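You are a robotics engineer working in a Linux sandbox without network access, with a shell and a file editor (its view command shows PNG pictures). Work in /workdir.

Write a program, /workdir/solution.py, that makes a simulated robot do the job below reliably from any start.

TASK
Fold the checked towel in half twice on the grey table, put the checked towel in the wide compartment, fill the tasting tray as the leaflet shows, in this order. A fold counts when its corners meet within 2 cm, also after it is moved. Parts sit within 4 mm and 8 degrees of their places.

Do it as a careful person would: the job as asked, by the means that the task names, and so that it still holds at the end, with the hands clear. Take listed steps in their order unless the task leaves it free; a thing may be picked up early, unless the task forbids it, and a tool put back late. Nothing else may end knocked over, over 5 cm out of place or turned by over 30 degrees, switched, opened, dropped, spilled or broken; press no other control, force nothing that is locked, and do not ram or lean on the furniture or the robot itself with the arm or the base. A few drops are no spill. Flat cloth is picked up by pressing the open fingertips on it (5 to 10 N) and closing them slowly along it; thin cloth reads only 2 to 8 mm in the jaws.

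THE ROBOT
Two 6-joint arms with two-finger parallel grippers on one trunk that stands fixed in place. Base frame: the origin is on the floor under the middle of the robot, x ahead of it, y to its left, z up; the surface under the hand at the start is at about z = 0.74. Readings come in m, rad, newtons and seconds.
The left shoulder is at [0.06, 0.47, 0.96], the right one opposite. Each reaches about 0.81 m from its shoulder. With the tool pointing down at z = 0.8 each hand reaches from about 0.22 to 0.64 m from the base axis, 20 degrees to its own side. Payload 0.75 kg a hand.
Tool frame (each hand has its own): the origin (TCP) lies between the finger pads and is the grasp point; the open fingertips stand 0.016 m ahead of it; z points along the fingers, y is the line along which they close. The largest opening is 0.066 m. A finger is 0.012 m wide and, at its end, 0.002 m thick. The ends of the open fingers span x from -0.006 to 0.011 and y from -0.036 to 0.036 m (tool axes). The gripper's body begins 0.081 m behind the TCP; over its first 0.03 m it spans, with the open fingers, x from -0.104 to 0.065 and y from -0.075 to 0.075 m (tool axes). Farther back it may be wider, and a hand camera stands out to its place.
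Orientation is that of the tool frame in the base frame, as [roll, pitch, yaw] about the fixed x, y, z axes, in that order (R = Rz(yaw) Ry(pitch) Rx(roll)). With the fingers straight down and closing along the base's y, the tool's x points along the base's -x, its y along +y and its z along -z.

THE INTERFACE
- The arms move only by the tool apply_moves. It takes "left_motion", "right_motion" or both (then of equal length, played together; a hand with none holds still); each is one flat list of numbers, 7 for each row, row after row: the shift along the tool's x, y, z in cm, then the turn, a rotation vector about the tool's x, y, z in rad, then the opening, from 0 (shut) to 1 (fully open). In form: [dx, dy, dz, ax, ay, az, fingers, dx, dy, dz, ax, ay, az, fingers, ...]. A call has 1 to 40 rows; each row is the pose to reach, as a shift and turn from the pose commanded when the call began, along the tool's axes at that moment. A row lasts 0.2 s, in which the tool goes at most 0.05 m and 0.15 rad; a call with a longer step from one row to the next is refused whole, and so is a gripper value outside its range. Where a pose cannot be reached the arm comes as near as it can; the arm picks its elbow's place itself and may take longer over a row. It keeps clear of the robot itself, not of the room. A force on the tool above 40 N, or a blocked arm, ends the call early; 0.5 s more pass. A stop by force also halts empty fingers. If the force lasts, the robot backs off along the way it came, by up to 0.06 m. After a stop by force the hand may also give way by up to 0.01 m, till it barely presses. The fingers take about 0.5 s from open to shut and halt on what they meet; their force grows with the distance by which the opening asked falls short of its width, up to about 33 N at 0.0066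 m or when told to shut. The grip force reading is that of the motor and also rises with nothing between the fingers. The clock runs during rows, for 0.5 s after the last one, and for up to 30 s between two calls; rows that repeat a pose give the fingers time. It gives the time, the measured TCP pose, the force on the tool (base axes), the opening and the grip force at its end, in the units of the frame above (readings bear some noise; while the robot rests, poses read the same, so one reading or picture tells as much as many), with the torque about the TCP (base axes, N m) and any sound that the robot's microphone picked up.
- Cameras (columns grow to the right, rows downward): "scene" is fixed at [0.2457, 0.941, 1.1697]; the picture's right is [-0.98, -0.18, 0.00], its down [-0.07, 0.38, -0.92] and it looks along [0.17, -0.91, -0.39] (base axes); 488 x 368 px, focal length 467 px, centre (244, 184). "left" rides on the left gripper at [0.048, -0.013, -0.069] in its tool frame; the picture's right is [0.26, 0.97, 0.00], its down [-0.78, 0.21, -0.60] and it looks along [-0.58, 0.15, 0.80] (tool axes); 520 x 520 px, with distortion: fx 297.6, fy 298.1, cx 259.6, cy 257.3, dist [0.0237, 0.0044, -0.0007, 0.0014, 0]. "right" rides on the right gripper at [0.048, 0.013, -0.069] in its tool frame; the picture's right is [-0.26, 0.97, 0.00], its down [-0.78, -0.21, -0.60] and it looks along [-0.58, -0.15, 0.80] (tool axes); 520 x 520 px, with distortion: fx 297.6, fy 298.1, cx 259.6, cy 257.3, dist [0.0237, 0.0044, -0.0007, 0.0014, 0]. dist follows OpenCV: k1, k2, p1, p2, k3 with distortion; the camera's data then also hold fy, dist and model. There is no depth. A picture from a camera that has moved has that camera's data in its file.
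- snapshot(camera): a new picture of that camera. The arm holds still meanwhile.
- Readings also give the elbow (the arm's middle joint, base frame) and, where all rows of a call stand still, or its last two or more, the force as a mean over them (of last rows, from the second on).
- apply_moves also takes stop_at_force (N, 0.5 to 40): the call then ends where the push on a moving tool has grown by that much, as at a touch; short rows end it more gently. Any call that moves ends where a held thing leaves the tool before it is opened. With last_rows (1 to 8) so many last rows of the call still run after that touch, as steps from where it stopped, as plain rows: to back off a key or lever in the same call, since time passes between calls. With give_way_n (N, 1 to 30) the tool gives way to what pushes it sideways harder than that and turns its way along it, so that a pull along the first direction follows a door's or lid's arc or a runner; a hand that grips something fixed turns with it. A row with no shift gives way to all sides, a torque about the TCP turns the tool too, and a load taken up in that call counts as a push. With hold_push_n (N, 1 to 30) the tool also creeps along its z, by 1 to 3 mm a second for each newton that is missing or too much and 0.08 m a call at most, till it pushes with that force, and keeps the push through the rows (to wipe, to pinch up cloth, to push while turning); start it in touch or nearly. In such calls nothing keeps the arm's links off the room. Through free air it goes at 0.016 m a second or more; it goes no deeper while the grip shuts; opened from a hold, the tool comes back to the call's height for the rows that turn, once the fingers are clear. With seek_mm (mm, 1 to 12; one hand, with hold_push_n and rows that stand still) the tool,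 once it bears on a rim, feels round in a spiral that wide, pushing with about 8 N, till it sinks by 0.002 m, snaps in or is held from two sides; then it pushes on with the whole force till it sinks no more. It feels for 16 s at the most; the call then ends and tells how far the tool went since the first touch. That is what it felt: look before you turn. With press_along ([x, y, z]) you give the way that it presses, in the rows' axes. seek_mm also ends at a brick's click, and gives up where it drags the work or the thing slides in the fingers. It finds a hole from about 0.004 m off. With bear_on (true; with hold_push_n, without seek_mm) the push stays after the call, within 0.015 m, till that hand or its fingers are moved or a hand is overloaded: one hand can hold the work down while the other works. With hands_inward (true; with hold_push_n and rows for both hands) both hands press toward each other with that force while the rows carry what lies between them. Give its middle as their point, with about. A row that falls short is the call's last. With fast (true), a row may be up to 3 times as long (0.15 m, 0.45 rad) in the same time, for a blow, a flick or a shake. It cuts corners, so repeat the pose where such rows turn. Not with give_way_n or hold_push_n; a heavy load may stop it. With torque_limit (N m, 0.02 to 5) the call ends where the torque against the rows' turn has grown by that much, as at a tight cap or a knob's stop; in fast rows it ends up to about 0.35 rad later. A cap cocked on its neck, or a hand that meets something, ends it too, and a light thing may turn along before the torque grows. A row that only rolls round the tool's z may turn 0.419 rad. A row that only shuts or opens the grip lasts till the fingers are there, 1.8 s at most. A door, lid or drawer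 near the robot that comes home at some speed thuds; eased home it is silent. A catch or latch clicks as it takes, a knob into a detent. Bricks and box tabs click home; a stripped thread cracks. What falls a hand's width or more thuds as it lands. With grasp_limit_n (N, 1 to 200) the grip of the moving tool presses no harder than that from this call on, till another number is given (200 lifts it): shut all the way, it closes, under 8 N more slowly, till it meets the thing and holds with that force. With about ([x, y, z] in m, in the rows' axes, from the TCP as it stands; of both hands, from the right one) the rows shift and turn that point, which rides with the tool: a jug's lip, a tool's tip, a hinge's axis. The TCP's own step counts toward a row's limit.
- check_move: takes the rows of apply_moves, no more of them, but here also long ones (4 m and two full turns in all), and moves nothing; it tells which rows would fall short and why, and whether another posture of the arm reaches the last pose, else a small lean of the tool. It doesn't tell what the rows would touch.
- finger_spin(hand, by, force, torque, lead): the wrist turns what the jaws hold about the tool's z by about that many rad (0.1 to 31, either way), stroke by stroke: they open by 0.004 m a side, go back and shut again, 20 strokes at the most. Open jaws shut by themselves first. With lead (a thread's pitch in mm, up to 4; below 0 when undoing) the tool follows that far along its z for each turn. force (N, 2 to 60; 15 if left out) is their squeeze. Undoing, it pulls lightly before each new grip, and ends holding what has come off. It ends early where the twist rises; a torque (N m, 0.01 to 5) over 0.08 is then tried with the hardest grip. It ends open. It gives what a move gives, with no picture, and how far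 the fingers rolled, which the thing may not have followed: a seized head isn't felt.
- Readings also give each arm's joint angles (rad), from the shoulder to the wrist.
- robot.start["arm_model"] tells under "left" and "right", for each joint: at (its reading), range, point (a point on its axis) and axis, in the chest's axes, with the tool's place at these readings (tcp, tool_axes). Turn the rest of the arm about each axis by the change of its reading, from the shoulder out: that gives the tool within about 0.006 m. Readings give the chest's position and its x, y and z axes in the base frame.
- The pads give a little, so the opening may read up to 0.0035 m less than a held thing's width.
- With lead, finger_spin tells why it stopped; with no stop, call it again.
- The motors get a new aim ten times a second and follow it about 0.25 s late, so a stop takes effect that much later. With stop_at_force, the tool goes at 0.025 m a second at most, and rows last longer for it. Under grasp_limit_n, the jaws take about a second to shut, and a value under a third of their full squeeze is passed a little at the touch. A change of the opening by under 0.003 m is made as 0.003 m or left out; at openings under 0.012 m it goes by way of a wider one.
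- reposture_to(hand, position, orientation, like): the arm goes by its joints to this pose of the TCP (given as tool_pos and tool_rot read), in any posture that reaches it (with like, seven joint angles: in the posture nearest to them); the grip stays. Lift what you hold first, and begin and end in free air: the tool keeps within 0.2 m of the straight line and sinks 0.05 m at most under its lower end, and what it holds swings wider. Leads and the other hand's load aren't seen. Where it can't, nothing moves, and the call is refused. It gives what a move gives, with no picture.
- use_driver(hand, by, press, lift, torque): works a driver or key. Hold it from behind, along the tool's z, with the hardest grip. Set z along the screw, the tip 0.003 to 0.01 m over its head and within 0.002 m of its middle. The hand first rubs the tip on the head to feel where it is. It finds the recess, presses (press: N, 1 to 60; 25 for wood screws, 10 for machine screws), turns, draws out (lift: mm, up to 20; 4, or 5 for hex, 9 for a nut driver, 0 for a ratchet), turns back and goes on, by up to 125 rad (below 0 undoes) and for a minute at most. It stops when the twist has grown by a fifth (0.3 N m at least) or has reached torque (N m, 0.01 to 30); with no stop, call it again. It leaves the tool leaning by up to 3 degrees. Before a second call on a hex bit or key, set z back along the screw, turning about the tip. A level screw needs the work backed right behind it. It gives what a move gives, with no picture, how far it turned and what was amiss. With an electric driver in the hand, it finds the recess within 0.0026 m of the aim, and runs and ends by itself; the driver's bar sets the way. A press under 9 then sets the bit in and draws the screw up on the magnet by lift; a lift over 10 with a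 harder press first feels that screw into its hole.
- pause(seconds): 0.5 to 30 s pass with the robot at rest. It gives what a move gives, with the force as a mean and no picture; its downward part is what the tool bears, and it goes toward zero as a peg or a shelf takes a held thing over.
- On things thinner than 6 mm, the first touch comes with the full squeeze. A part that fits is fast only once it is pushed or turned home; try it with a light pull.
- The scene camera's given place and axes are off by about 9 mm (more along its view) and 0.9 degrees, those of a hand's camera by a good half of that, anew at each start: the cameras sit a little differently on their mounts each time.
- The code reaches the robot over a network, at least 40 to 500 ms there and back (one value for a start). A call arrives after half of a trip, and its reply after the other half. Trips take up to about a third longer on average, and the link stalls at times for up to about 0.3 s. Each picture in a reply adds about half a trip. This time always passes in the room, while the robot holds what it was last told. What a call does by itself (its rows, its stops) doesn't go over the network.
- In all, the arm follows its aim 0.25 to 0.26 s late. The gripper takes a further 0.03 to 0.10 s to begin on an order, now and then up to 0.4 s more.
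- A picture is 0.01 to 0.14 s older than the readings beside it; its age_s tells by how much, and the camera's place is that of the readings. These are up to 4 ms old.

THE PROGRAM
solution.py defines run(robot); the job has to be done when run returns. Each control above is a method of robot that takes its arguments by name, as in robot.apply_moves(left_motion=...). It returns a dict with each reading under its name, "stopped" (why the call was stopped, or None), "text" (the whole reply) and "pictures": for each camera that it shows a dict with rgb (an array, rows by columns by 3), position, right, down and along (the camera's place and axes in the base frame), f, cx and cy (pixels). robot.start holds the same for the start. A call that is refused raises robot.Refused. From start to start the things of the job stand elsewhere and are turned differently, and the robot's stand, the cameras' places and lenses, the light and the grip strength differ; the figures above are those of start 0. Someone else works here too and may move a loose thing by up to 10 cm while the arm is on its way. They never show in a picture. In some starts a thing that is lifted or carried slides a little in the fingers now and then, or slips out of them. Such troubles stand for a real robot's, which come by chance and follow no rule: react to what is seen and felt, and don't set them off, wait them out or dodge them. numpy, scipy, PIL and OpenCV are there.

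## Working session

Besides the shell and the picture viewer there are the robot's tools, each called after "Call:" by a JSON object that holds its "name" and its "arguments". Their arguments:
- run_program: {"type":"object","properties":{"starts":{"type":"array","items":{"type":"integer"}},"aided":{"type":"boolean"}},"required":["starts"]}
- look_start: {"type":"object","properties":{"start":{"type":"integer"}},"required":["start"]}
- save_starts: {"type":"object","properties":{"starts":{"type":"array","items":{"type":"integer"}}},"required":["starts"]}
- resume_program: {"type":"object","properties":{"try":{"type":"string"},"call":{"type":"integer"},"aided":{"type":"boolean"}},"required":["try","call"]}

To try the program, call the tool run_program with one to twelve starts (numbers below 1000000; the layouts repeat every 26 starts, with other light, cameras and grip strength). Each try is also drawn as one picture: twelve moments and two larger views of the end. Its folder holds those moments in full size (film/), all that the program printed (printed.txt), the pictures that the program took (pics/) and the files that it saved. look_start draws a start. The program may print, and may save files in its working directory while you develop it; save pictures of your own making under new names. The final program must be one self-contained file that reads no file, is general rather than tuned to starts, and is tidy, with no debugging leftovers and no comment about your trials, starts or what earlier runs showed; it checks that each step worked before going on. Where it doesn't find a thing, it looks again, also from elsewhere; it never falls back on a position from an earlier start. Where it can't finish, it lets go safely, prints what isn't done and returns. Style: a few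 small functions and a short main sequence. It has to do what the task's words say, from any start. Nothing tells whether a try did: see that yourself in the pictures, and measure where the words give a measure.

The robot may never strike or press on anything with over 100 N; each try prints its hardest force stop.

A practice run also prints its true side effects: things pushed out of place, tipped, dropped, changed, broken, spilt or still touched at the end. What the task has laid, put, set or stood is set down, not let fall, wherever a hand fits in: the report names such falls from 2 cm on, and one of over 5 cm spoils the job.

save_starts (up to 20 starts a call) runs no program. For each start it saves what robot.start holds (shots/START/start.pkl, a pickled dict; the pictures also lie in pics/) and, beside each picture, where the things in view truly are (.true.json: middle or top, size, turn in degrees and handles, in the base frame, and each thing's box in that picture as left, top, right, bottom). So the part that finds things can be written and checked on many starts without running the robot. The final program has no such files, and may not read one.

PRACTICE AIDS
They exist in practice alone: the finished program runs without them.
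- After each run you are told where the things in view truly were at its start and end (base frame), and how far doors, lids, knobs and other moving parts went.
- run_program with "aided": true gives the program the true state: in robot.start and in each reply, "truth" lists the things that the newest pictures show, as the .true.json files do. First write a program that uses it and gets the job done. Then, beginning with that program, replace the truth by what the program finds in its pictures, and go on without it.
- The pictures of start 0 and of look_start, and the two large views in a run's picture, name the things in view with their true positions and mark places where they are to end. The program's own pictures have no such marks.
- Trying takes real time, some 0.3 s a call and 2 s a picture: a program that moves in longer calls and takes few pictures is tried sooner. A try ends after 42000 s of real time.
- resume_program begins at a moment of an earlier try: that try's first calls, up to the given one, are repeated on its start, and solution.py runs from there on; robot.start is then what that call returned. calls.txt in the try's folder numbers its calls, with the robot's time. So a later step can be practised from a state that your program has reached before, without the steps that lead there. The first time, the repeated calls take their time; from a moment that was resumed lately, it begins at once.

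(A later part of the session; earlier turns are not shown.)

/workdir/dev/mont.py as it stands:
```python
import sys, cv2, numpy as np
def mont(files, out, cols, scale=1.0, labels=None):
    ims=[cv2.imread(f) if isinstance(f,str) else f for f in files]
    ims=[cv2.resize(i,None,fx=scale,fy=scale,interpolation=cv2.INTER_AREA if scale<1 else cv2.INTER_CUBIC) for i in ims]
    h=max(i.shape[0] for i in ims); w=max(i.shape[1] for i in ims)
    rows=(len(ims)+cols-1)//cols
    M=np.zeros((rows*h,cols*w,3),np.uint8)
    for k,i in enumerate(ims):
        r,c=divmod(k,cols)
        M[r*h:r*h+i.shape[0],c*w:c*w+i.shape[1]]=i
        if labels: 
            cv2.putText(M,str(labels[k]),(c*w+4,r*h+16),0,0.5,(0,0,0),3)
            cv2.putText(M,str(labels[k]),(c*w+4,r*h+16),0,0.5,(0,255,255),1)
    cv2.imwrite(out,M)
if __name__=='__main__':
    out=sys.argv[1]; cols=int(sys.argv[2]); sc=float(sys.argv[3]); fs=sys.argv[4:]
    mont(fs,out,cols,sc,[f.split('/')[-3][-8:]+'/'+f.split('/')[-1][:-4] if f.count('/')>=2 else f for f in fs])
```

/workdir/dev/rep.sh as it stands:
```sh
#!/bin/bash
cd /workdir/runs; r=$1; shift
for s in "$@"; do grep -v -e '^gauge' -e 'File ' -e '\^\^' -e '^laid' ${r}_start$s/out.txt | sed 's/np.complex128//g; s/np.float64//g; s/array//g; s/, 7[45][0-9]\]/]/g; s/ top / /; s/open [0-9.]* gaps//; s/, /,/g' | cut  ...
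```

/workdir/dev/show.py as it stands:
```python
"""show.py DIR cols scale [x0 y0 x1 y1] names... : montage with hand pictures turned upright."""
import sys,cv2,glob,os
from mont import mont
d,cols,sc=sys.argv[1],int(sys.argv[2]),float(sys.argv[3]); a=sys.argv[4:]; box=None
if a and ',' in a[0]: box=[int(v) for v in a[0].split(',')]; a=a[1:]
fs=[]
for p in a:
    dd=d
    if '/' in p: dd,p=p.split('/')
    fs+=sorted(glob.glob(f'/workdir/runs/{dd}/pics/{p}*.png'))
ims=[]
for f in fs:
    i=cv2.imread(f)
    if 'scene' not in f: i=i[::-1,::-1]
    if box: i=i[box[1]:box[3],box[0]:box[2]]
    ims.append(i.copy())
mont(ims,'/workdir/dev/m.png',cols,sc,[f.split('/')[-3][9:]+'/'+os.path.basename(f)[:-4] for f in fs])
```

Call:
{"name": "run_program", "arguments": {"starts": [0,1,2,4,7,8,10,11,12,16,3,9], "aided": true}}

```text
start 0: the program ran to its end; ended at 143 s after 76 calls; force stops 0; side effects: none; picture: runs/017_start0/film.png
truly, at the start (base frame, m): checked towel middle [0.386, 0.019, 0.741], its own corners [[0.231, -0.188, 0.741], [0.532, -0.186, 0.741], [0.535, 0.216, 0.741], [0.233, 0.214, 0.742]], 100% lying open; grey table top [0.585, -0.05, 0.74], turned -90.0 degrees; wide compartment top [0.41, -0.396, 0.748], turned -90.0 degrees; honey pot middle [0.7, 0.238, 0.77], turned 88.0 degrees; honey dipper middle [0.509, 0.302, 0.803], turned -83.0 degrees; pot lid middle [0.434, 0.385, 0.753], turned 16.0 degrees; pale honey jar middle [0.325, 0.314, 0.765], turned 99.0 degrees; amber honey jar middle [0.415, 0.292, 0.765], turned 18.0 degrees; dark honey jar middle [0.494, 0.485, 0.765], turned 90.0 degrees; tasting tray middle [0.41, -0.355, 0.755], turned -90.0 degrees; dipper stand middle [0.509, 0.302, 0.755], turned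 -83.0 degrees
truly, at the end (base frame, m): checked towel middle [0.433, -0.404, 0.763], its own corners [[0.308, -0.363, 0.757], [0.306, -0.354, 0.749], [0.335, -0.353, 0.749], [0.53, -0.324, 0.757]], 26% lying open; grey table top [0.585, -0.05, 0.74], turned -90.0 degrees; wide compartment top [0.41, -0.396, 0.748], turned -90.0 degrees; honey pot middle [0.7, 0.238, 0.77], turned 88.0 degrees; honey dipper middle [0.509, 0.302, 0.803], turned -83.0 degrees; pot lid middle [0.434, 0.385, 0.753], turned 16.0 degrees; pale honey jar middle [0.325, 0.314, 0.765], turned 99.0 degrees; amber honey jar middle [0.415, 0.292, 0.765], turned 18.0 degrees; dark honey jar middle [0.494, 0.485, 0.765], turned 90.0 degrees; tasting tray middle [0.41, -0.355, 0.755], turned -90.0 degrees; dipper stand middle [0.509, 0.302, 0.755], turned -83.0 degrees

start 1: the program ran to its end; ended at 142 s after 86 calls; force stops 1, the hardest at 40 N; side effects: none; picture: runs/017_start1/film.png
truly, at the start (base frame, m): checked towel middle [0.48, 0.02, 0.741], its own corners [[0.328, -0.19, 0.741], [0.629, -0.183, 0.741], [0.625, 0.22, 0.741], [0.324, 0.213, 0.742]], 100% lying open; grey table top [0.585, -0.05, 0.74], turned -90.0 degrees; wide compartment top [0.41, -0.396, 0.748], turned -90.0 degrees; honey pot middle [0.614, 0.449, 0.77], turned -18.0 degrees; honey dipper middle [0.644, 0.265, 0.803], turned -70.0 degrees; pot lid middle [0.452, 0.298, 0.753], turned -119.0 degrees; pale honey jar middle [0.333, 0.37, 0.765], turned 72.0 degrees; amber honey jar middle [0.756, 0.31, 0.765], turned 130.0 degrees; dark honey jar middle [0.284, 0.282, 0.765], turned 132.0 degrees; tasting tray middle [0.41, -0.355, 0.755], turned -90.0 degrees; folded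 teal t-shirt middle [0.44, 1.047, 0.771], turned -89.0 degrees
truly, at the end (base frame, m): checked towel middle [0.42, -0.298, 0.763], its own corners [[0.419, -0.377, 0.749], [0.401, -0.396, 0.749], [0.497, -0.18, 0.743], [0.483, -0.175, 0.742]], 31% lying open; grey table top [0.585, -0.05, 0.74], turned -90.0 degrees; wide compartment top [0.41, -0.396, 0.748], turned -90.0 degrees; honey pot middle [0.614, 0.449, 0.77], turned -18.0 degrees; honey dipper middle [0.644, 0.265, 0.803], turned -70.0 degrees; pale honey jar middle [0.333, 0.37, 0.765], turned 72.0 degrees; amber honey jar middle [0.756, 0.31, 0.765], turned 130.0 degrees; dark honey jar middle [0.284, 0.282, 0.765], turned 132.0 degrees; tasting tray middle [0.41, -0.355, 0.755], turned -90.0 degrees; dipper stand middle [0.644, 0.265, 0.755], turned -70.0 degrees

start 2: the program ran to its end; ended at 96 s after 56 calls; force stops 0; side effects: none; picture: runs/017_start2/film.png
truly, at the start (base frame, m): checked towel middle [0.42, 0.031, 0.741], its own corners [[0.262, -0.174, 0.741], [0.563, -0.177, 0.741], [0.572, 0.226, 0.741], [0.27, 0.229, 0.742]], 100% lying open; grey table top [0.585, -0.05, 0.74], turned -90.0 degrees; wide compartment top [0.41, -0.396, 0.748], turned -90.0 degrees; honey pot middle [0.365, 0.304, 0.77], turned -171.0 degrees; honey dipper middle [0.666, 0.231, 0.803], turned -117.0 degrees; pot lid middle [0.309, 0.447, 0.753], turned 61.0 degrees; pale honey jar middle [0.483, 0.307, 0.765], turned 149.0 degrees; amber honey jar middle [0.667, 0.34, 0.765], turned 56.0 degrees; dark honey jar middle [0.457, 0.492, 0.765], turned 52.0 degrees; tasting tray middle [0.41, -0.355, 0.755], turned -90.0 degrees; folded teal t-shirt middle [0.44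, 1.047, 0.771], turned -89.0 degrees; folded teal t-shirt middle [0.432, 1.05, 0.75], turned -91.0 degrees
truly, at the end (base frame, m): checked towel middle [0.373, -0.108, 0.748], its own corners [[0.444, -0.03, 0.765], [0.454, 0.008, 0.741], [0.453, -0.037, 0.742], [0.451, -0.044, 0.741]], 27% lying open; grey table top [0.585, -0.05, 0.74], turned -90.0 degrees; wide compartment top [0.41, -0.396, 0.748], turned -90.0 degrees; honey pot middle [0.365, 0.304, 0.77], turned -171.0 degrees; honey dipper middle [0.666, 0.231, 0.803], turned -117.0 degrees; pot lid middle [0.309, 0.447, 0.753], turned 61.0 degrees; pale honey jar middle [0.483, 0.307, 0.765], turned 149.0 degrees; amber honey jar middle [0.667, 0.34, 0.765], turned 56.0 degrees; dark honey jar middle [0.457, 0.492, 0.765], turned 52.0 degrees; tasting tray middle [0.41, -0.355, 0.755], turned -90.0 degrees; dipper stand middle [0.666, 0.231, 0.755], turned -117.0 degrees; tray leaflet middle [0.809, -0.189, 0.873], turned -93.0 degrees

start 4: the program ran to its end; ended at 128 s after 74 calls; force stops 0; side effects: none; picture: runs/017_start4/film.png
truly, at the start (base frame, m): checked towel middle [0.462, 0.022, 0.741], its own corners [[0.3, -0.18, 0.741], [0.601, -0.188, 0.741], [0.617, 0.215, 0.741], [0.316, 0.223, 0.742]], 100% lying open; grey table top [0.585, -0.05, 0.74], turned -90.0 degrees; wide compartment top [0.41, -0.396, 0.748], turned -90.0 degrees; honey pot middle [0.474, 0.424, 0.77], turned -62.0 degrees; honey dipper middle [0.674, 0.144, 0.803], turned -103.0 degrees; pot lid middle [0.487, 0.31, 0.753], turned 34.0 degrees; pale honey jar middle [0.394, 0.392, 0.765], turned -95.0 degrees; amber honey jar middle [0.397, 0.304, 0.765], turned -113.0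 degrees; dark honey jar middle [0.296, 0.408, 0.765], turned -2.0 degrees; dipper stand middle [0.674, 0.144, 0.755], turned -103.0 degrees; tasting tray middle [0.41, -0.355, 0.755], turned -90.0 degrees
truly, at the end (base frame, m): checked towel middle [0.443, -0.376, 0.762], its own corners [[0.442, -0.398, 0.758], [0.418, -0.382, 0.757], [0.454, -0.241, 0.756], [0.453, -0.248, 0.752]], 27% lying open; grey table top [0.585, -0.05, 0.74], turned -90.0 degrees; wide compartment top [0.41, -0.396, 0.748], turned -90.0 degrees; honey pot middle [0.474, 0.424, 0.77], turned -62.0 degrees; honey dipper middle [0.674, 0.144, 0.803], turned -103.0 degrees; pot lid middle [0.487, 0.31, 0.753], turned 34.0 degrees; pale honey jar middle [0.394, 0.392, 0.765], turned -95.0 degrees; amber honey jar middle [0.397, 0.304, 0.765], turned -113.0 degrees; dark honey jar middle [0.296, 0.408, 0.765], turned -2.0 degrees; tasting tray middle [0.41, -0.355, 0.755], turned -90.0 degrees; dipper stand middle [0.674, 0.144, 0.755], turned -103.0 degrees; tray leaflet middle [0.728, -0.188, 0.873], turned -89.0 degrees

start 7: the program ran to its end; ended at 131 s after 77 calls; force stops 0; side effects: none; picture: runs/017_start7/film.png
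truly, at the start (base frame, m): checked towel middle [0.385, 0.02, 0.741], its own corners [[0.222, -0.181, 0.741], [0.523, -0.191, 0.741], [0.541, 0.211, 0.741], [0.24, 0.221, 0.742]], 100% lying open; grey table top [0.585, -0.05, 0.74], turned -90.0 degrees; wide compartment top [0.41, -0.396, 0.748], turned -90.0 degrees; honey pot middle [0.682, 0.295, 0.77], turned -131.0 degrees; honey dipper middle [0.577, 0.281, 0.803], turned -73.0 degrees; pot lid middle [0.525, 0.463, 0.753], turned 140.0 degrees; pale honey jar middle [0.265, 0.456, 0.765], turned -29.0 degrees; amber honey jar middle [0.281, 0.349, 0.765], turned -156.0 degrees; dark honey jar middle [0.52, 0.371, 0.765], turned 172.0 degrees; tasting tray middle [0.41, -0.355, 0.755], turned -90.0 degrees; tray leaflet middle [0.746, -0.07, 0.873], turned -106.0 degrees; folded teal t-shirt middle [0.44, 1.047, 0.771], turned -89.0 degrees; folded teal t-shirt middle [0.432, 1.05, 0.75], turned -91.0 degrees
truly, at the end (base frame, m): checked towel middle [0.374, -0.289, 0.764], its own corners [[0.476, -0.45, 0.749], [0.44, -0.17, 0.753], [0.437, -0.177, 0.741], [0.433, -0.184, 0.741]], 40% lying open; grey table top [0.585, -0.05, 0.74], turned -90.0 degrees; wide compartment top [0.41, -0.396, 0.748], turned -90.0 degrees; honey pot middle [0.682, 0.295, 0.77], turned -131.0 degrees; honey dipper middle [0.577, 0.281, 0.803], turned -73.0 degrees; pot lid middle [0.525, 0.463, 0.753], turned 140.0 degrees; pale honey jar middle [0.265, 0.456, 0.765], turned -29.0 degrees; amber honey jar middle [0.281, 0.349, 0.765], turned -156.0 degrees; dark honey jar middle [0.52, 0.371, 0.765], turned 172.0 degrees; tasting tray middle [0.41, -0.355, 0.755], turned -90.0 degrees; dipper stand middle [0.577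, 0.281, 0.755], turned -73.0 degrees

start 8: the program ran to its end; ended at 125 s after 86 calls; force stops 0; side effects: none; picture: runs/017_start8/film.png
truly, at the start (base frame, m): checked towel middle [0.38, 0.028, 0.741], its own corners [[0.225, -0.179, 0.741], [0.526, -0.177, 0.741], [0.529, 0.225, 0.741], [0.227, 0.223, 0.742]], 100% lying open; grey table top [0.585, -0.05, 0.74], turned -90.0 degrees; wide compartment top [0.41, -0.396, 0.748], turned -90.0 degrees; honey pot middle [0.63, 0.374, 0.77], turned 82.0 degrees; honey dipper middle [0.668, 0.259, 0.803], turned -72.0 degrees; pot lid middle [0.385, 0.382, 0.753], turned -141.0 degrees; pale honey jar middle [0.503, 0.323, 0.765], turned 35.0 degrees; amber honey jar middle [0.291, 0.337, 0.765], turned -97.0 degrees; dark honey jar middle [0.299, 0.424, 0.765], turned 160.0 degrees; tasting tray middle [0.41, -0.355, 0.755], turned -90.0 degrees; folded teal t-shirt middle [0.44, 1.047, 0.771], turned -89.0 degrees; folded teal t-shirt middle [0.432, 1.05, 0.75], turned -91.0 degrees
truly, at the end (base frame, m): checked towel middle [0.406, -0.408, 0.754], its own corners [[0.291, -0.357, 0.751], [0.289, -0.351, 0.749], [0.324, -0.334, 0.751], [0.328, -0.331, 0.749]], 27% lying open; grey table top [0.585, -0.05, 0.74], turned -90.0 degrees; wide compartment top [0.41, -0.396, 0.748], turned -90.0 degrees; honey pot middle [0.63, 0.374, 0.77], turned 82.0 degrees; honey dipper middle [0.668, 0.259, 0.803], turned -72.0 degrees; pot lid middle [0.385, 0.382, 0.753], turned -141.0 degrees; pale honey jar middle [0.503, 0.323, 0.765], turned 35.0 degrees; amber honey jar middle [0.291, 0.337, 0.765], turned -97.0 degrees; dark honey jar middle [0.299, 0.424, 0.765], turned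 160.0 degrees; tasting tray middle [0.41, -0.355, 0.755], turned -90.0 degrees; dipper stand middle [0.668, 0.259, 0.755], turned -72.0 degrees

start 10: the program ran to its end; ended at 156 s after 88 calls; force stops 0; side effects: none; picture: runs/017_start10/film.png
truly, at the start (base frame, m): checked towel middle [0.452, 0.021, 0.741], its own corners [[0.284, -0.176, 0.741], [0.585, -0.193, 0.741], [0.613, 0.209, 0.741], [0.312, 0.226, 0.742]], 100% lying open; grey table top [0.585, -0.05, 0.74], turned -90.0 degrees; wide compartment top [0.41, -0.396, 0.748], turned -90.0 degrees; honey pot middle [0.518, 0.412, 0.77], turned 23.0 degrees; honey dipper middle [0.709, 0.218, 0.803], turned -79.0 degrees; pot lid middle [0.411, 0.337, 0.753], turned -27.0 degrees; pale honey jar middle [0.432, 0.421, 0.765], turned -64.0 degrees; amber honey jar middle [0.3, 0.295, 0.765], turned 69.0 degrees; dark honey jar middle [0.354, 0.461, 0.765], turned -122.0 degrees; tasting tray middle [0.41, -0.355, 0.755], turned -90.0 degrees
truly, at the end (base frame, m): checked towel middle [0.417, -0.386, 0.759], its own corners [[0.47, -0.372, 0.749], [0.471, -0.354, 0.749], [0.465, -0.39, 0.752], [0.491, -0.314, 0.749]], 25% lying open; grey table top [0.585, -0.05, 0.74], turned -90.0 degrees; wide compartment top [0.41, -0.396, 0.748], turned -90.0 degrees; honey pot middle [0.518, 0.412, 0.77], turned 23.0 degrees; honey dipper middle [0.709, 0.218, 0.803], turned -79.0 degrees; pot lid middle [0.411, 0.337, 0.753], turned -27.0 degrees; pale honey jar middle [0.432, 0.421, 0.765], turned -64.0 degrees; amber honey jar middle [0.3, 0.295, 0.765], turned 69.0 degrees; dark honey jar middle [0.354, 0.461, 0.765], turned -122.0 degrees; tasting tray middle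 [0.41, -0.355, 0.755], turned -90.0 degrees; dipper stand middle [0.709, 0.218, 0.755], turned -79.0 degrees

start 11: the program ran to its end; ended at 126 s after 76 calls; force stops 0; side effects: none; picture: runs/017_start11/film.png
truly, at the start (base frame, m): checked towel middle [0.427, 0.018, 0.741], its own corners [[0.266, -0.185, 0.741], [0.568, -0.191, 0.741], [0.581, 0.211, 0.741], [0.28, 0.217, 0.742]], 100% lying open; grey table top [0.585, -0.05, 0.74], turned -90.0 degrees; wide compartment top [0.41, -0.396, 0.748], turned -90.0 degrees; honey pot middle [0.707, 0.265, 0.77], turned 35.0 degrees; honey dipper middle [0.589, 0.307, 0.803], turned -94.0 degrees; pot lid middle [0.451, 0.29, 0.753], turned -8.0 degrees; pale honey jar middle [0.381, 0.463, 0.765], turned -114.0 degrees; amber honey jar middle [0.36, 0.35, 0.765], turned 134.0 degrees; dark honey jar middle [0.257, 0.417, 0.765], turned 152.0 degrees; dipper stand middle [0.589, 0.307, 0.755], turned -94.0 degrees; tasting tray middle [0.41, -0.355, 0.755], turned -90.0 degrees; tray leaflet middle [0.73, -0.164, 0.873], turned -95.0 degrees
truly, at the end (base frame, m): checked towel middle [0.425, -0.402, 0.761], its own corners [[0.323, -0.355, 0.768], [0.291, -0.356, 0.749], [0.327, -0.348, 0.749], [0.522, -0.337, 0.758]], 26% lying open; grey table top [0.585, -0.05, 0.74], turned -90.0 degrees; wide compartment top [0.41, -0.396, 0.748], turned -90.0 degrees; honey pot middle [0.707, 0.265, 0.77], turned 35.0 degrees; honey dipper middle [0.589, 0.307, 0.803], turned -94.0 degrees; pot lid middle [0.451, 0.29, 0.753], turned -8.0 degrees; pale honey jar middle [0.381, 0.463, 0.765], turned -114.0 degrees; amber honey jar middle [0.36, 0.35, 0.765], turned 134.0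 degrees; dark honey jar middle [0.257, 0.417, 0.765], turned 152.0 degrees; tasting tray middle [0.41, -0.355, 0.755], turned -90.0 degrees; dipper stand middle [0.589, 0.307, 0.755], turned -94.0 degrees

start 12: the program ran to its end; ended at 98 s after 61 calls; force stops 0; side effects: none; picture: runs/017_start12/film.png
truly, at the start (base frame, m): checked towel middle [0.43, 0.017, 0.741], its own corners [[0.268, -0.185, 0.741], [0.569, -0.193, 0.741], [0.585, 0.209, 0.741], [0.284, 0.217, 0.742]], 100% lying open; grey table top [0.585, -0.05, 0.74], turned -90.0 degrees; wide compartment top [0.41, -0.396, 0.748], turned -90.0 degrees; honey pot middle [0.705, 0.286, 0.77], turned -153.0 degrees; honey dipper middle [0.655, 0.168, 0.803], turned -121.0 degrees; pot lid middle [0.473, 0.356, 0.753], turned 59.0 degrees; pale honey jar middle [0.351, 0.438, 0.765], turned 7.0 degrees; amber honey jar middle [0.562, 0.395, 0.765], turned -128.0 degrees; dark honey jar middle [0.337, 0.318, 0.765], turned -52.0 degrees; tasting tray middle [0.41, -0.355, 0.755], turned -90.0 degrees; dipper stand middle [0.655, 0.168, 0.755], turned -121.0 degrees
truly, at the end (base frame, m): checked towel middle [0.354, -0.115, 0.749], its own corners [[0.42, -0.036, 0.761], [0.432, -0.044, 0.763], [0.435, -0.031, 0.743], [0.429, -0.037, 0.741]], 24% lying open; grey table top [0.585, -0.05, 0.74], turned -90.0 degrees; wide compartment top [0.41, -0.396, 0.748], turned -90.0 degrees; honey pot middle [0.705, 0.286, 0.77], turned -153.0 degrees; honey dipper middle [0.655, 0.168, 0.803], turned -121.0 degrees; pot lid middle [0.473, 0.356, 0.753], turned 59.0 degrees; pale honey jar middle [0.351, 0.438, 0.765], turned 7.0 degrees; amber honey jar middle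 [0.562, 0.395, 0.765], turned -128.0 degrees; dark honey jar middle [0.337, 0.318, 0.765], turned -52.0 degrees; tasting tray middle [0.41, -0.355, 0.755], turned -90.0 degrees; dipper stand middle [0.655, 0.168, 0.755], turned -121.0 degrees; tray leaflet middle [0.756, -0.189, 0.873], turned -91.0 degrees

start 16: the program ran to its end; ended at 143 s after 77 calls; force stops 0; side effects: none; picture: runs/017_start16/film.png
truly, at the start (base frame, m): checked towel middle [0.42, 0.031, 0.741], its own corners [[0.262, -0.174, 0.741], [0.563, -0.177, 0.741], [0.572, 0.226, 0.741], [0.27, 0.229, 0.742]], 100% lying open; grey table top [0.585, -0.05, 0.74], turned -90.0 degrees; wide compartment top [0.41, -0.396, 0.748], turned -90.0 degrees; honey pot middle [0.335, 0.293, 0.77], turned -9.0 degrees; honey dipper middle [0.671, 0.173, 0.803], turned -52.0 degrees; pot lid middle [0.465, 0.32, 0.753], turned -61.0 degrees; pale honey jar middle [0.68, 0.457, 0.765], turned -27.0 degrees; amber honey jar middle [0.389, 0.493, 0.765], turned 122.0 degrees; dark honey jar middle [0.316, 0.402, 0.765], turned 35.0 degrees; dipper stand middle [0.671, 0.173, 0.755], turned -52.0 degrees; tasting tray middle [0.41, -0.355, 0.755], turned -90.0 degrees
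truly, at the end (base frame, m): checked towel middle [0.42, -0.348, 0.761], its own corners [[0.31, -0.326, 0.749], [0.349, -0.406, 0.749], [0.453, -0.191, 0.761], [0.455, -0.191, 0.759]], 35% lying open; grey table top [0.585, -0.05, 0.74], turned -90.0 degrees; wide compartment top [0.41, -0.396, 0.748], turned -90.0 degrees; honey dipper middle [0.671, 0.173, 0.803], turned -52.0 degrees; pot lid middle [0.465, 0.32, 0.753], turned -61.0 degrees; pale honey jar middle [0.68, 0.457, 0.765], turned -27.0 degrees; dark honey jar middle [0.316, 0.402, 0.765], turned 35.0 degrees; tasting tray middle [0.41, -0.355, 0.755], turned -90.0 degrees; dipper stand middle [0.671, 0.173, 0.755], turned -52.0 degrees

start 3: the program ran to its end; ended at 111 s after 62 calls; force stops 0; side effects: none; picture: runs/017_start3/film.png
truly, at the start (base frame, m): checked towel middle [0.488, 0.018, 0.741], its own corners [[0.335, -0.191, 0.741], [0.637, -0.185, 0.741], [0.634, 0.217, 0.741], [0.333, 0.212, 0.742]], 100% lying open; grey table top [0.635, -0.05, 0.74], turned -90.0 degrees; wide compartment top [0.46, -0.396, 0.748], turned -90.0 degrees; honey pot middle [0.486, 0.451, 0.77], turned 77.0 degrees; honey dipper middle [0.536, 0.269, 0.803], turned -107.0 degrees; pot lid middle [0.63, 0.417, 0.753], turned 37.0 degrees; pale honey jar middle [0.763, 0.255, 0.765], turned -23.0 degrees; amber honey jar middle [0.444, 0.35, 0.765], turned -157.0 degrees; dark honey jar middle [0.79, 0.327, 0.765], turned 4.0 degrees; dipper stand middle [0.536, 0.269, 0.755], turned -107.0 degrees; tasting tray middle [0.46, -0.355, 0.755], turned -90.0 degrees
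truly, at the end (base frame, m): checked towel middle [0.399, -0.11, 0.747], its own corners [[0.463, -0.027, 0.753], [0.474, -0.019, 0.744], [0.471, -0.02, 0.743], [0.464, -0.027, 0.741]], 25% lying open; grey table top [0.635, -0.05, 0.74], turned -90.0 degrees; wide compartment top [0.46, -0.396, 0.748], turned -90.0 degrees; honey pot middle [0.486, 0.451, 0.77], turned 77.0 degrees; pot lid middle [0.63, 0.417, 0.753], turned 37.0 degrees; pale honey jar middle [0.763, 0.255, 0.765], turned -23.0 degrees; amber honey jar middle [0.444, 0.35, 0.765], turned -157.0 degrees; dark honey jar middle [0.79, 0.327, 0.765], turned 4.0 degrees; tasting tray middle [0.46, -0.355, 0.755], turned -90.0 degrees; dipper stand middle [0.536, 0.269, 0.755], turned -107.0 degrees; tray leaflet middle [0.826, -0.063, 0.873], turned -93.0 degrees

start 9: the program ran to its end; ended at 119 s after 59 calls; force stops 1, the hardest at 48 N; side effects: none; picture: runs/017_start9/film.png
truly, at the start (base frame, m): checked towel middle [0.492, 0.026, 0.741], its own corners [[0.342, -0.185, 0.741], [0.644, -0.175, 0.741], [0.635, 0.227, 0.741], [0.334, 0.217, 0.742]], 100% lying open; grey table top [0.635, -0.05, 0.74], turned -90.0 degrees; wide compartment top [0.46, -0.396, 0.748], turned -90.0 degrees; honey pot middle [0.457, 0.305, 0.77], turned 117.0 degrees; honey dipper middle [0.745, 0.237, 0.803], turned -91.0 degrees; pot lid middle [0.557, 0.351, 0.753], turned 171.0 degrees; pale honey jar middle [0.63, 0.435, 0.765], turned 59.0 degrees; amber honey jar middle [0.382, 0.456, 0.765], turned -79.0 degrees; dark honey jar middle [0.334, 0.383, 0.765], turned -154.0 degrees; tasting tray middle [0.46, -0.355, 0.755], turned -90.0 degrees; dipper stand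 middle [0.745, 0.237, 0.755], turned -91.0 degrees
truly, at the end (base frame, m): checked towel middle [0.381, -0.105, 0.748], its own corners [[0.451, -0.057, 0.764], [0.449, 0.003, 0.77], [0.458, -0.022, 0.741], [0.448, -0.02, 0.741]], 25% lying open; grey table top [0.635, -0.05, 0.74], turned -90.0 degrees; wide compartment top [0.46, -0.396, 0.748], turned -90.0 degrees; honey pot middle [0.457, 0.305, 0.77], turned 117.0 degrees; honey dipper middle [0.745, 0.237, 0.803], turned -91.0 degrees; amber honey jar middle [0.382, 0.456, 0.765], turned -79.0 degrees; dark honey jar middle [0.334, 0.383, 0.765], turned -154.0 degrees; tasting tray middle [0.46, -0.355, 0.755], turned -90.0 degrees; dipper stand middle [0.745, 0.237, 0.755], turned -91.0 degrees; tray leaflet middle [0.782, -0.237, 0.873], turned -83.0 degrees
```

Call:
{"name": "run_program", "arguments": {"starts": [5], "aided": true}}

```text
start 5: the program ran to its end; ended at 0 s after 0 calls; force stops 0; side effects: none; picture: runs/018_start5/film.png
truly, at the start (base frame, m): checked towel middle [0.514, -0.023, 0.741], its own corners [[0.365, -0.235, 0.741], [0.666, -0.224, 0.741], [0.657, 0.178, 0.741], [0.356, 0.168, 0.742]], 100% lying open; grey table top [0.635, -0.1, 0.74], turned -90.0 degrees; wide compartment top [0.46, -0.446, 0.748], turned -90.0 degrees; honey pot middle [0.649, 0.358, 0.77], turned 107.0 degrees; honey dipper middle [0.721, 0.198, 0.803], turned -127.0 degrees; pot lid middle [0.458, 0.286, 0.753], turned 85.0 degrees; pale honey jar middle [0.402, 0.378, 0.765], turned -133.0 degrees; amber honey jar middle [0.536, 0.369, 0.765], turned -144.0 degrees; dark honey jar middle [0.325, 0.239, 0.765], turned 150.0 degrees; tasting tray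 middle [0.46, -0.405, 0.755], turned -90.0 degrees
truly, at the end (base frame, m): checked towel middle [0.514, -0.023, 0.741], its own corners [[0.365, -0.235, 0.741], [0.666, -0.224, 0.741], [0.657, 0.178, 0.741], [0.356, 0.168, 0.742]], 100% lying open; grey table top [0.635, -0.1, 0.74], turned -90.0 degrees; wide compartment top [0.46, -0.446, 0.748], turned -90.0 degrees; honey pot middle [0.649, 0.358, 0.77], turned 107.0 degrees; honey dipper middle [0.721, 0.198, 0.803], turned -127.0 degrees; pot lid middle [0.458, 0.286, 0.753], turned 85.0 degrees; pale honey jar middle [0.402, 0.378, 0.765], turned -133.0 degrees; amber honey jar middle [0.536, 0.369, 0.765], turned -144.0 degrees; dark honey jar middle [0.325, 0.239, 0.765], turned 150.0 degrees; tasting tray middle [0.46, -0.405, 0.755], turned -90.0 degrees
Wed Dec 30 17:53:31 2026
```

```bash
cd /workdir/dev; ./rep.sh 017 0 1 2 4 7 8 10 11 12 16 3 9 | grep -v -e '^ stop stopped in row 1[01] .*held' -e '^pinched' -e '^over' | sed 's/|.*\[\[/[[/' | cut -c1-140
```

```text
0 ((0.05,0.004,0.95,0.055,15,0),('H',0.05,0.008,0.95)) 17:36:46
 pinch [([2,-2,3],10,0.4),([1,2,2],9,-0.5)] -> [(0.0021,[3,-1,3],10),(0.0021,[2,3,3],6)]
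fold1 71.5 0.756  [13,6,402,401,408,395] [[415,-175],[426,-168],[414,233],[411,227]]
  see right (-5-0j) -2 1.47
 pinch [([2,0,1],8,0.6)] -> [(0.0055,[2,0,4],11)]
top 93.5 0.934  [16,7,239,259,243,254] [[411,-199,904],[417,-209,916],[423,-17],[420,-24]]
  see left (3+1j) -1 1.19
  apex 0.0242
down 100.0 0.777  [14,7,33,47,40,41] [[410,-54],[417,-61],[424,-16],[421,-23]]
  at (2-1j) (371-38j)
  see L (13+24j) 1 0.04
  see R (-1+58j) 1 0.1
  see LR (13+24j) 1 0.12
  error 0.0135
fold2 110.5 0.779  [27,7,25,26,23,31] [[413,-14,763],[418,8],[424,-17],[421,-23]]
  see pack (30+23j) 7 0.4
tilt 0
 pinch [([1,-2,4],9,1.3)] -> [(0.0064,[-2,11,7],10)]
end 142.1 0.792  [12,197,225,29,29,226] [[308,-363],[306,-354],[335,-353],[530,-324]]

1 ((0.056,0.004,1,0.055,15,0),('O',0.052,0.008,1)) 17:36:42
 pinch [([1,-1,2],10,0.7),([1,2,3],10,-0.3)] -> [(0.002,[4,-1,3],0),(0.002,[3,3,3],1)]
fold1 58.5 0.756  [13,9,401,402,408,395] [[417,-175],[429,-169],[420,233],[414,226]]
  see right (-1+3j) 0 1.43
 stop stopped in row 8 (right hand): the force on the to [0.0254]
 pinch [([1,0,2],10,0.7)] -> [(0.0067,[5,-35,4],0)]
top 85.9 0.94  [13,8,240,255,243,252] [[416,-197,909],[421,-206,917],[437,-20],[431,-25]]
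  see left (1+4j) -1 1.21
  apex 0.0268
down 92.5 0.786  [14,8,31,46,37,42] [[426,-49],[433,-57,761],[439,-15],[432,-20]]
  at (5-1j) (386-38j)
  see L (-31+72j) 7 0.11
  see R (10+47j) -9 0.25
  see LR (-25+52j) 7 0.12
  error -0.0146
fold2 97.8 0.78  [34,8,23,24,24,28] [[425,-19,763],[432,8],[439,-15],[432,-20]]
  see pack (37+22j) 3 0.43
twisted 114.4 0.781  [32,8,23,24,24,28] [[488,-102,763],[513,-109],[490,-116],[485,-109]]
  see pack (16-46j) -89 0.31
tilt 0
 pinch [([1,0,2],9,0.8)] -> [(0.0034,[6,0,5],8)]
end 141.2 0.795  [26,14,212,236,211,235] [[419,-377],[401,-396],[497,-180],[483,-175]]

2 ((0.05,0.003,0.95,0.07,15,0),('S',0.03,0.006,0.8)) 17:36:47
 stop stopped in row 13 (left hand): the held thing left [0.0043,0.0045]
 pinch [([1,-1,0],11,0.2),([1,1,2],11,-0.4)] -> [(0.0019,[2,-2,0],0),(0.0021,[4,2,2],1)]
fold1 58.9 0.756  [14,10,400,403,410,393] [[412,-176],[424,-169],[416,234],[416,224]]
  see right (-3+3j) -2 1.45
 pinch [([2,1,1],8,0.7)] -> [(0.0043,[5,2,2],6)]
top 80.8 0.93  [9,8,232,238,237,233] [[415,-200,910],[424,-201,912],[453,-36],[451,-44]]
  see left (4+2j) -7 1.15
  apex 0.0203
down 87.6 0.787  [9,8,30,42,37,35] [[441,-69],[448,-74,760],[453,-36],[451,-44]]
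  at (2-2j) (387-50j)
  see L (8+34j) 1 0.06
  see R (11+42j) -9 0.24
  see LR (6+36j) -15 0.02
  error -0.007
fold2 93.4 0.787  [46,7,28,45,25,52] [[444,-30,765],[454,8],[453,-37],[451,-44]]
  see pack (5+16j) -7 0.28

4 ((0.056,0.003,1,0.07,0,0),('H',0.056,0.006,1)) 17:36:45
 stop stopped in row 12 (right hand): the held thing lef [0.0081,0.0071]
 pinch [([2,-2,3],12,0.1),([0,0,3],10,-0.6)] -> [(0.002,[2,-3,4],0),(0.002,[2,1,3],0)]
fold1 59.1 0.756  [14,11,398,402,409,391] [[415,-175],[427,-168],[416,234],[413,223]]
  see right (-6+2j) -2 1.4
 pinch [([1,1,1],9,0.8)] -> [(0.0029,[7,1,3],7)]
top 81.3 0.937  [16,9,233,246,238,240] [[417,-204,904],[414,-219,898],[425,-29],[420,-37]]
  see left (2+7j) -1 1.23
  apex 0.0287
down 88.2 0.782  [10,9,29,46,38,37] [[410,-64],[414,-74],[426,-29],[421,-37]]
  at (2-1j) (357-44j)
  see L (16+33j) -3 0.08
  see R (2+69j) 7 0.1
  see LR (16+35j) -3 0.14
  error 0.0067
fold2 93.9 0.78  [11,9,28,43,36,35] [[409,-61],[414,-71],[426,-29],[421,-37]]
  see pack (-10+17j) 4 0.48
tilt 0
 pinch [([3,2,7],10,0.0)] -> [(0.0031,[0,10,9],9)]
end 127.2 0.795  [28,8,150,145,157,138] [[442,-398],[418,-382],[454,-241],[453,-248]]

7 ((0.05,0.004,0.95,0.07,0,1),('P',0.052,0.007,1)) 17:36:46
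 pinch [([0,1,-1],10,0.5),([0,1,0],11,-0.6)] -> [(0.0021,[1,1,-1],5),(0.0021,[1,1,0],9)]
fold1 58.1 0.756  [16,7,403,402,410,395] [[406,-178],[420,-170],[420,232],[417,225]]
  see right (-1+2j) -2 1.42
 pinch [([1,-1,-1],7,1.0)] -> [(0.006,[3,-1,1],6)]
top 81.2 0.94  [12,6,243,252,248,248] [[394,-217,896],[405,-223,897],[427,-25],[424,-31]]
  see left (2+3j) -1 1.23
  apex 0.032
down 88.3 0.792  [16,7,50,53,57,46] [[401,-75],[417,-76],[427,-24],[424,-31]]
  at (3+1j) (359-43j)
  see L (-9+93j) 6 0.23
  see R (3+79j) 1 0.21
  see LR (-1+76j) 3 0.29
  error -0.0229
fold2 95.5 0.777  [16,6,34,31,30,37] [[412,1],[427,6],[427,-25],[424,-31]]
  see pack (-2-5j) 1 0.59
tilt 0
 pinch [([1,2,2],10,-0.1)] -> [(0.0021,[12,0,4],11)]
end 130.3 0.796  [282,8,269,14,275,19] [[476,-450],[440,-170],[437,-177],[433,-184]]

8 ((0.056,0.004,1,0.07,15,1),('S',0.036,0.005,0.85)) 17:36:04
 pinch [([1,-1,2],10,0.6),([0,1,1],10,-0.3)] -> [(0.0022,[3,-2,2],8),(0.0019,[1,2,1],9)]
fold1 50.0 0.756  [13,5,402,397,405,394] [[410,-176],[421,-168],[421,229],[417,226]]
  see right (-2-0j) -2 1.44
 pinch [([3,0,-1],7,0.6)] -> [(0.0062,[9,-5,1],10)]
top 70.6 0.94  [14,5,243,256,245,255] [[412,-209,903],[420,-215,914],[427,-24],[423,-27]]
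  see left (1+6j) -1 1.23
  apex 0.0317
down 76.7 0.804  [12,6,36,41,41,38] [[410,-60],[419,-61],[427,-23],[423,-27]]
  at (2-1j) (357-40j)
  see L (-23+74j) 6 0.13
  see R (-13+77j) 7 0.04
  see LR (-23+74j) 6 0.12
  error -0.0323
fold2 82.8 0.784  [10,6,33,34,31,37] [[411,4],[417,10],[427,-23],[423,-27]]
  see pack (-0-6j) 1 0.6
twisted 98.5 0.78  [9,5,33,34,32,37] [[305,-3],[300,4],[334,11],[337,7]]
  see pack (3-3j) 89 0.64
tilt 0
 pinch [([3,1,0],11,0.2)] -> [(0.0092,[11,-10,2],17)]
end 124.8 0.786  [6,5,45,38,40,43] [[291,-357],[289,-351],[324,-334],[328,-331]]

10 ((0.05,0.003,0.95,0.055,0,0),('O',0.056,0.006,1)) 17:36:04
 pinch [([4,-2,2],10,0.3),([5,5,0],11,0.2)] -> [(0.0021,[6,-2,2],9),(0.0087,[5,7,0],10)]
fold1 60.6 0.756  [11,2,403,401,402,402] [[417,-176],[406,-175],[419,226],[419,227]]
  see right (2+1j) -3 1.32
 pinch [([0,-1,-2],8,1.0)] -> [(0.0034,[4,-6,0],7)]
top 83.9 0.937  [11,2,262,269,261,271] [[390,-220,916],[393,-222,927],[449,-33],[449,-33]]
  see left (3+3j) -5 1.23
  apex 0.0299
down 90.8 0.787  [9,2,59,60,58,61] [[429,-81,769],[434,-80,777],[449,-32],[449,-33]]
  at (2+1j) (396-46j)
  see L (19+42j) 0 0.4
  see R (9+86j) 3 0.25
  see LR (19+42j) 0 0.39
  error 0.0093
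down 100.6 0.787  [9,2,55,57,54,58] [[429,-75,769],[433,-74,778],[449,-31],[449,-31]]
  at (3-2j) (398-39j)
  see L (21+45j) 0 0.37
  see R (11+87j) 3 0.24
  see LR (38+78j) -7 0.39
  error -0.0323
fold2 111.2 0.78  [84,2,42,49,41,48] [[453,-64,768],[458,17],[448,-31],[449,-31]]
  see pack (3+18j) -5 1.15
twisted 128.5 0.78  [84,2,44,49,42,48] [[488,-145,771],[567,-137],[518,-135],[519,-136]]
  see pack (15-4j) -88 0.81
tilt 0
 pinch [([1,1,-1],10,0.7)] -> [(0.0061,[6,-6,2],11)]
end 155.6 0.782  [18,80,61,36,18,44] [[470,-372],[471,-354],[465,-390],[491,-314]]

11 ((0.056,0.003,1,0.055,15,0),('H',0.052,0.007,1)) 17:36:04
 stop stopped in row 12 (left hand): the held thing left [0.0112,0.008]
 pinch [([3,-2,1],10,0.1),([2,3,3],12,0.1)] -> [(0.0019,[4,-2,2],1),(0.0019,[2,4,3],0)]
fold1 52.6 0.756  [12,7,402,400,408,394] [[414,-175],[424,-167],[417,233],[413,227]]
  see right 3j 0 1.45
 pinch [([-1,1,2],11,0.7)] -> [(0.0064,[4,-8,3],17)]
top 75.1 0.936  [19,6,230,252,233,249] [[415,-194,907],[416,-211,916],[427,-29],[423,-34]]
  see left (4+0j) -3 1.22
  apex 0.0262
down 81.7 0.783  [12,6,27,41,32,37] [[420,-55],[426,-66,760],[428,-29],[424,-34]]
  at (2-1j) (375-49j)
  see L (-24+44j) 5 0.1
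  see R (-22+51j) 4 0.11
  see LR (-24+50j) 5 0.2
  error -0.0238
fold2 92.8 0.784  [39,7,21,40,22,44] [[417,-35,762],[421,4,765],[428,-29],[423,-34]]
  see pack (31+34j) 5 0.3
tilt 0
 pinch [([-1,0,3],11,0.5)] -> [(0.0115,[-6,11,4],11)]
end 125.5 0.79  [37,195,200,36,20,231] [[323,-355,768],[291,-356],[327,-348],[522,-337]]

12 ((0.053,0.002,1,0.062,15,0),('O',0.05,0.007,0.95)) 17:36:04
 pinch [([1,-1,2],11,0.4),([3,3,0],11,-0.3)] -> [(0.0023,[2,-1,3],1),(0.0023,[4,5,0],2)]
fold1 50.7 0.756  [12,9,402,402,409,395] [[412,-178],[422,-171],[421,231],[415,224]]
  see right (-1+1j) -2 1.43
 pinch [([3,2,0],9,0.3)] -> [(0.0039,[9,2,1],11)]
top 71.6 0.927  [16,9,226,241,230,237] [[420,-192,906],[423,-208,906],[434,-30],[428,-37]]
  see left (2+3j) -3 1.19
  apex 0.0229
down 77.6 0.799  [12,8,31,46,38,40] [[420,-61],[424,-73],[434,-30],[428,-36]]
  at -3j (371-49j)
  see L (37+6j) -11 0.05
  see R (-3+49j) -4 0.36
  see LR (3+44j) -11 0.16
  error -0.0146
down 86.0 0.798  [11,8,38,52,44,46] [[422,-70],[427,-80],[435,-31],[429,-37]]
  at (2-2j) (372-62j)
  see L (1+47j) -11 0.14
  see R (3+37j) -11 0.33
  see LR (1+41j) -11 0.23
  error 0.0065
fold2 96.3 0.791  [14,8,21,24,23,23] [[420,-36,761],[432,-44,763],[435,-31],[429,-37]]
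  see pack (-17+13j) 5 0.23

16 ((0.053,0.005,1,0.062,0,0),('H',0.056,0.008,1)) 17:36:45
 stop stopped in row 13 (left hand): the held thing left [0.0039,0.0102]
 pinch [([0,0,2],11,0.7),([3,1,0],13,0.1)] -> [(0.0021,[4,-1,2],1),(0.0087,[3,4,1],1)]
fold1 63.7 0.757  [11,2,402,402,402,402] [[419,-172],[408,-172],[411,230],[410,230]]
  see right (-0+2j) -3 1.37
 pinch [([0,-1,-1],11,0.6)] -> [(0.0057,[4,-5,2],11)]
top 86.6 0.919  [26,2,285,290,284,292] [[378,-238,888],[382,-230,913],[434,0],[433,1]]
  see left (1+4j) -4 1.41
  apex 0.0108
down 94.3 0.775  [6,2,39,36,37,38] [[433,-14,775],[428,-10,775],[434,6],[433,7]]
  at (4+1j) (374-13j)
  see L (-11+10j) 2 0.17
  see R (-16+26j) 4 0.11
  see LR (-14+14j) 4 0.18
  error 0.0039
fold2 100.9 0.775  [11,2,10,3,8,3] [[437,1],[432,9],[434,6],[433,6]]
  see pack (-4-4j) -3 0.85
tilt 0
 pinch [([1,1,3],11,0.5)] -> [(0.0036,[-1,8,5],11)]
end 141.7 0.787  [89,2,198,239,197,239] [[310,-326],[349,-406],[453,-191,761],[455,-191]]

3 ((0.053,0.004,1,0.062,15,1),('S',0.03,0.007,0.8)) 17:36:04
 pinch [([0,1,3],10,0.6),([1,2,2],10,-0.2)] -> [(0.0022,[1,0,2],9),(0.0022,[2,3,2],10)]
fold1 54.7 0.757  [12,10,400,402,408,394] [[463,-176],[474,-170],[470,232],[464,224]]
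  see right (-3+2j) -2 1.49
 pinch [([2,0,0],10,0.8)] -> [(0.005,[5,1,2],7)]
top 78.1 0.942  [15,9,240,258,244,254] [[462,-202,903],[468,-212,913],[476,-18],[469,-24]]
  see left 3j 0 1.2
  apex 0.0348
down 85.7 0.785  [12,9,35,47,43,41] [[459,-55],[468,-61],[476,-16],[469,-22]]
  at (4-0j) (415-37j)
  see L (8+28j) 3 0.17
  see R (-6+62j) 2 0.37
  see LR (-20+67j) 8 0.22
  error -0.0225
down 95.5 0.793  [11,9,59,73,67,66] [[456,-82,763],[465,-88,768],[471,-20],[464,-27]]
  at (2-3j) (413-63j)
  see L (1+38j) 6 0.2
  see R (-1+79j) 2 0.09
  see LR (1+36j) 6 0.2
  error 0.0295
fold2 108.1 0.786  [16,10,12,3,14,13] [[463,-27],[474,-19],[471,-20],[464,-27]]
  see pack (-22+29j) 8 0.27

9 ((0.053,0.004,1,0.062,0,0),('P',0.056,0.006,1)) 17:36:04
 pinch [([1,0,1],10,0.4),([2,2,2],12,-0.3)] -> [(0.002,[3,0,1],9),(0.0088,[4,2,2],12)]
fold1 66.0 0.756  [3,9,402,402,403,401] [[462,-174],[460,-173],[473,229],[464,228]]
  see right (-1+0j) -4 1.47
 stop stopped in row 10 (right hand): the force on the t [0.017]
 pinch [([0,0,1],11,0.9)] -> [(0.0065,[2,-31,3],2)]
top 98.4 0.928  [20,11,251,263,249,264] [[452,-215,899],[452,-216,919],[459,-22],[448,-20]]
  see left (1+2j) -4 1.16
  apex 0.0154
down 107.1 0.782  [14,10,46,32,45,35] [[452,-55,763],[460,-43],[459,-16],[449,-14]]
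  at (3-1j) (398-39j)
  see L (-1+53j) -4 0.04
  see R (-6+52j) -3 0.25
  see LR (-10+54j) 0 0.13
  error -0.0174
fold2 115.3 0.783  [60,10,43,39,42,37] [[451,-57,764],[449,3,770],[458,-22],[448,-20]]
  see pack (27+55j) 4 0.26
```

```bash
cd /workdir/dev; for s in 8 3 7; do ls ../runs/017_start$s/pics | grep png | tail -n +18| sed 's/.png//' | tr '\n' ' '; echo; done; grep -e pinched -e over -e laid ../runs/017_start8/out.txt | cut -c1-200
```

```text
040_scene 042_left 043_right 054_left 055_right 056_scene 060_left 061_right 062_scene 068_left 069_right 070_scene 081_right 082_scene 084_right 094_scene 097_left 098_scene 100_scene 104_right 105_scene 
038_scene 040_left 041_right 052_left 053_right 054_scene 058_left 059_right 060_scene 064_left 065_right 066_scene 072_left 073_right 074_scene 
040_scene 042_left 043_right 054_left 055_right 056_scene 060_left 061_right 062_scene 068_left 069_right 070_scene 074_right 083_scene 085_left 086_scene 088_scene 092_right 093_scene 
pinched 111.5 top 0.775 open 0.27 gaps [8, 6, 37, 35, 35, 38] | [[303, -19, 743], [300, -11, 741], [334, -1, 743], [338, -5, 741]]
over 117.4 top 0.818 open 0.24 gaps [5, 4, 43, 39, 39, 43] | [[292, -322, 751], [290, -317, 749], [324, -300, 758], [328, -298, 757]]
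laid 119.5 top 0.786 open 0.26 gaps [6, 5, 44, 38, 39, 42] | [[292, -357, 751], [290, -351, 749], [324, -334, 751], [328, -331, 749]]
```

```bash
cd /workdir/dev; python3 show.py 017_start8 4 0.8 054 055 060 061 068 069 081 084 094 097 104 017_start3/073
```

```text
(no output)
```

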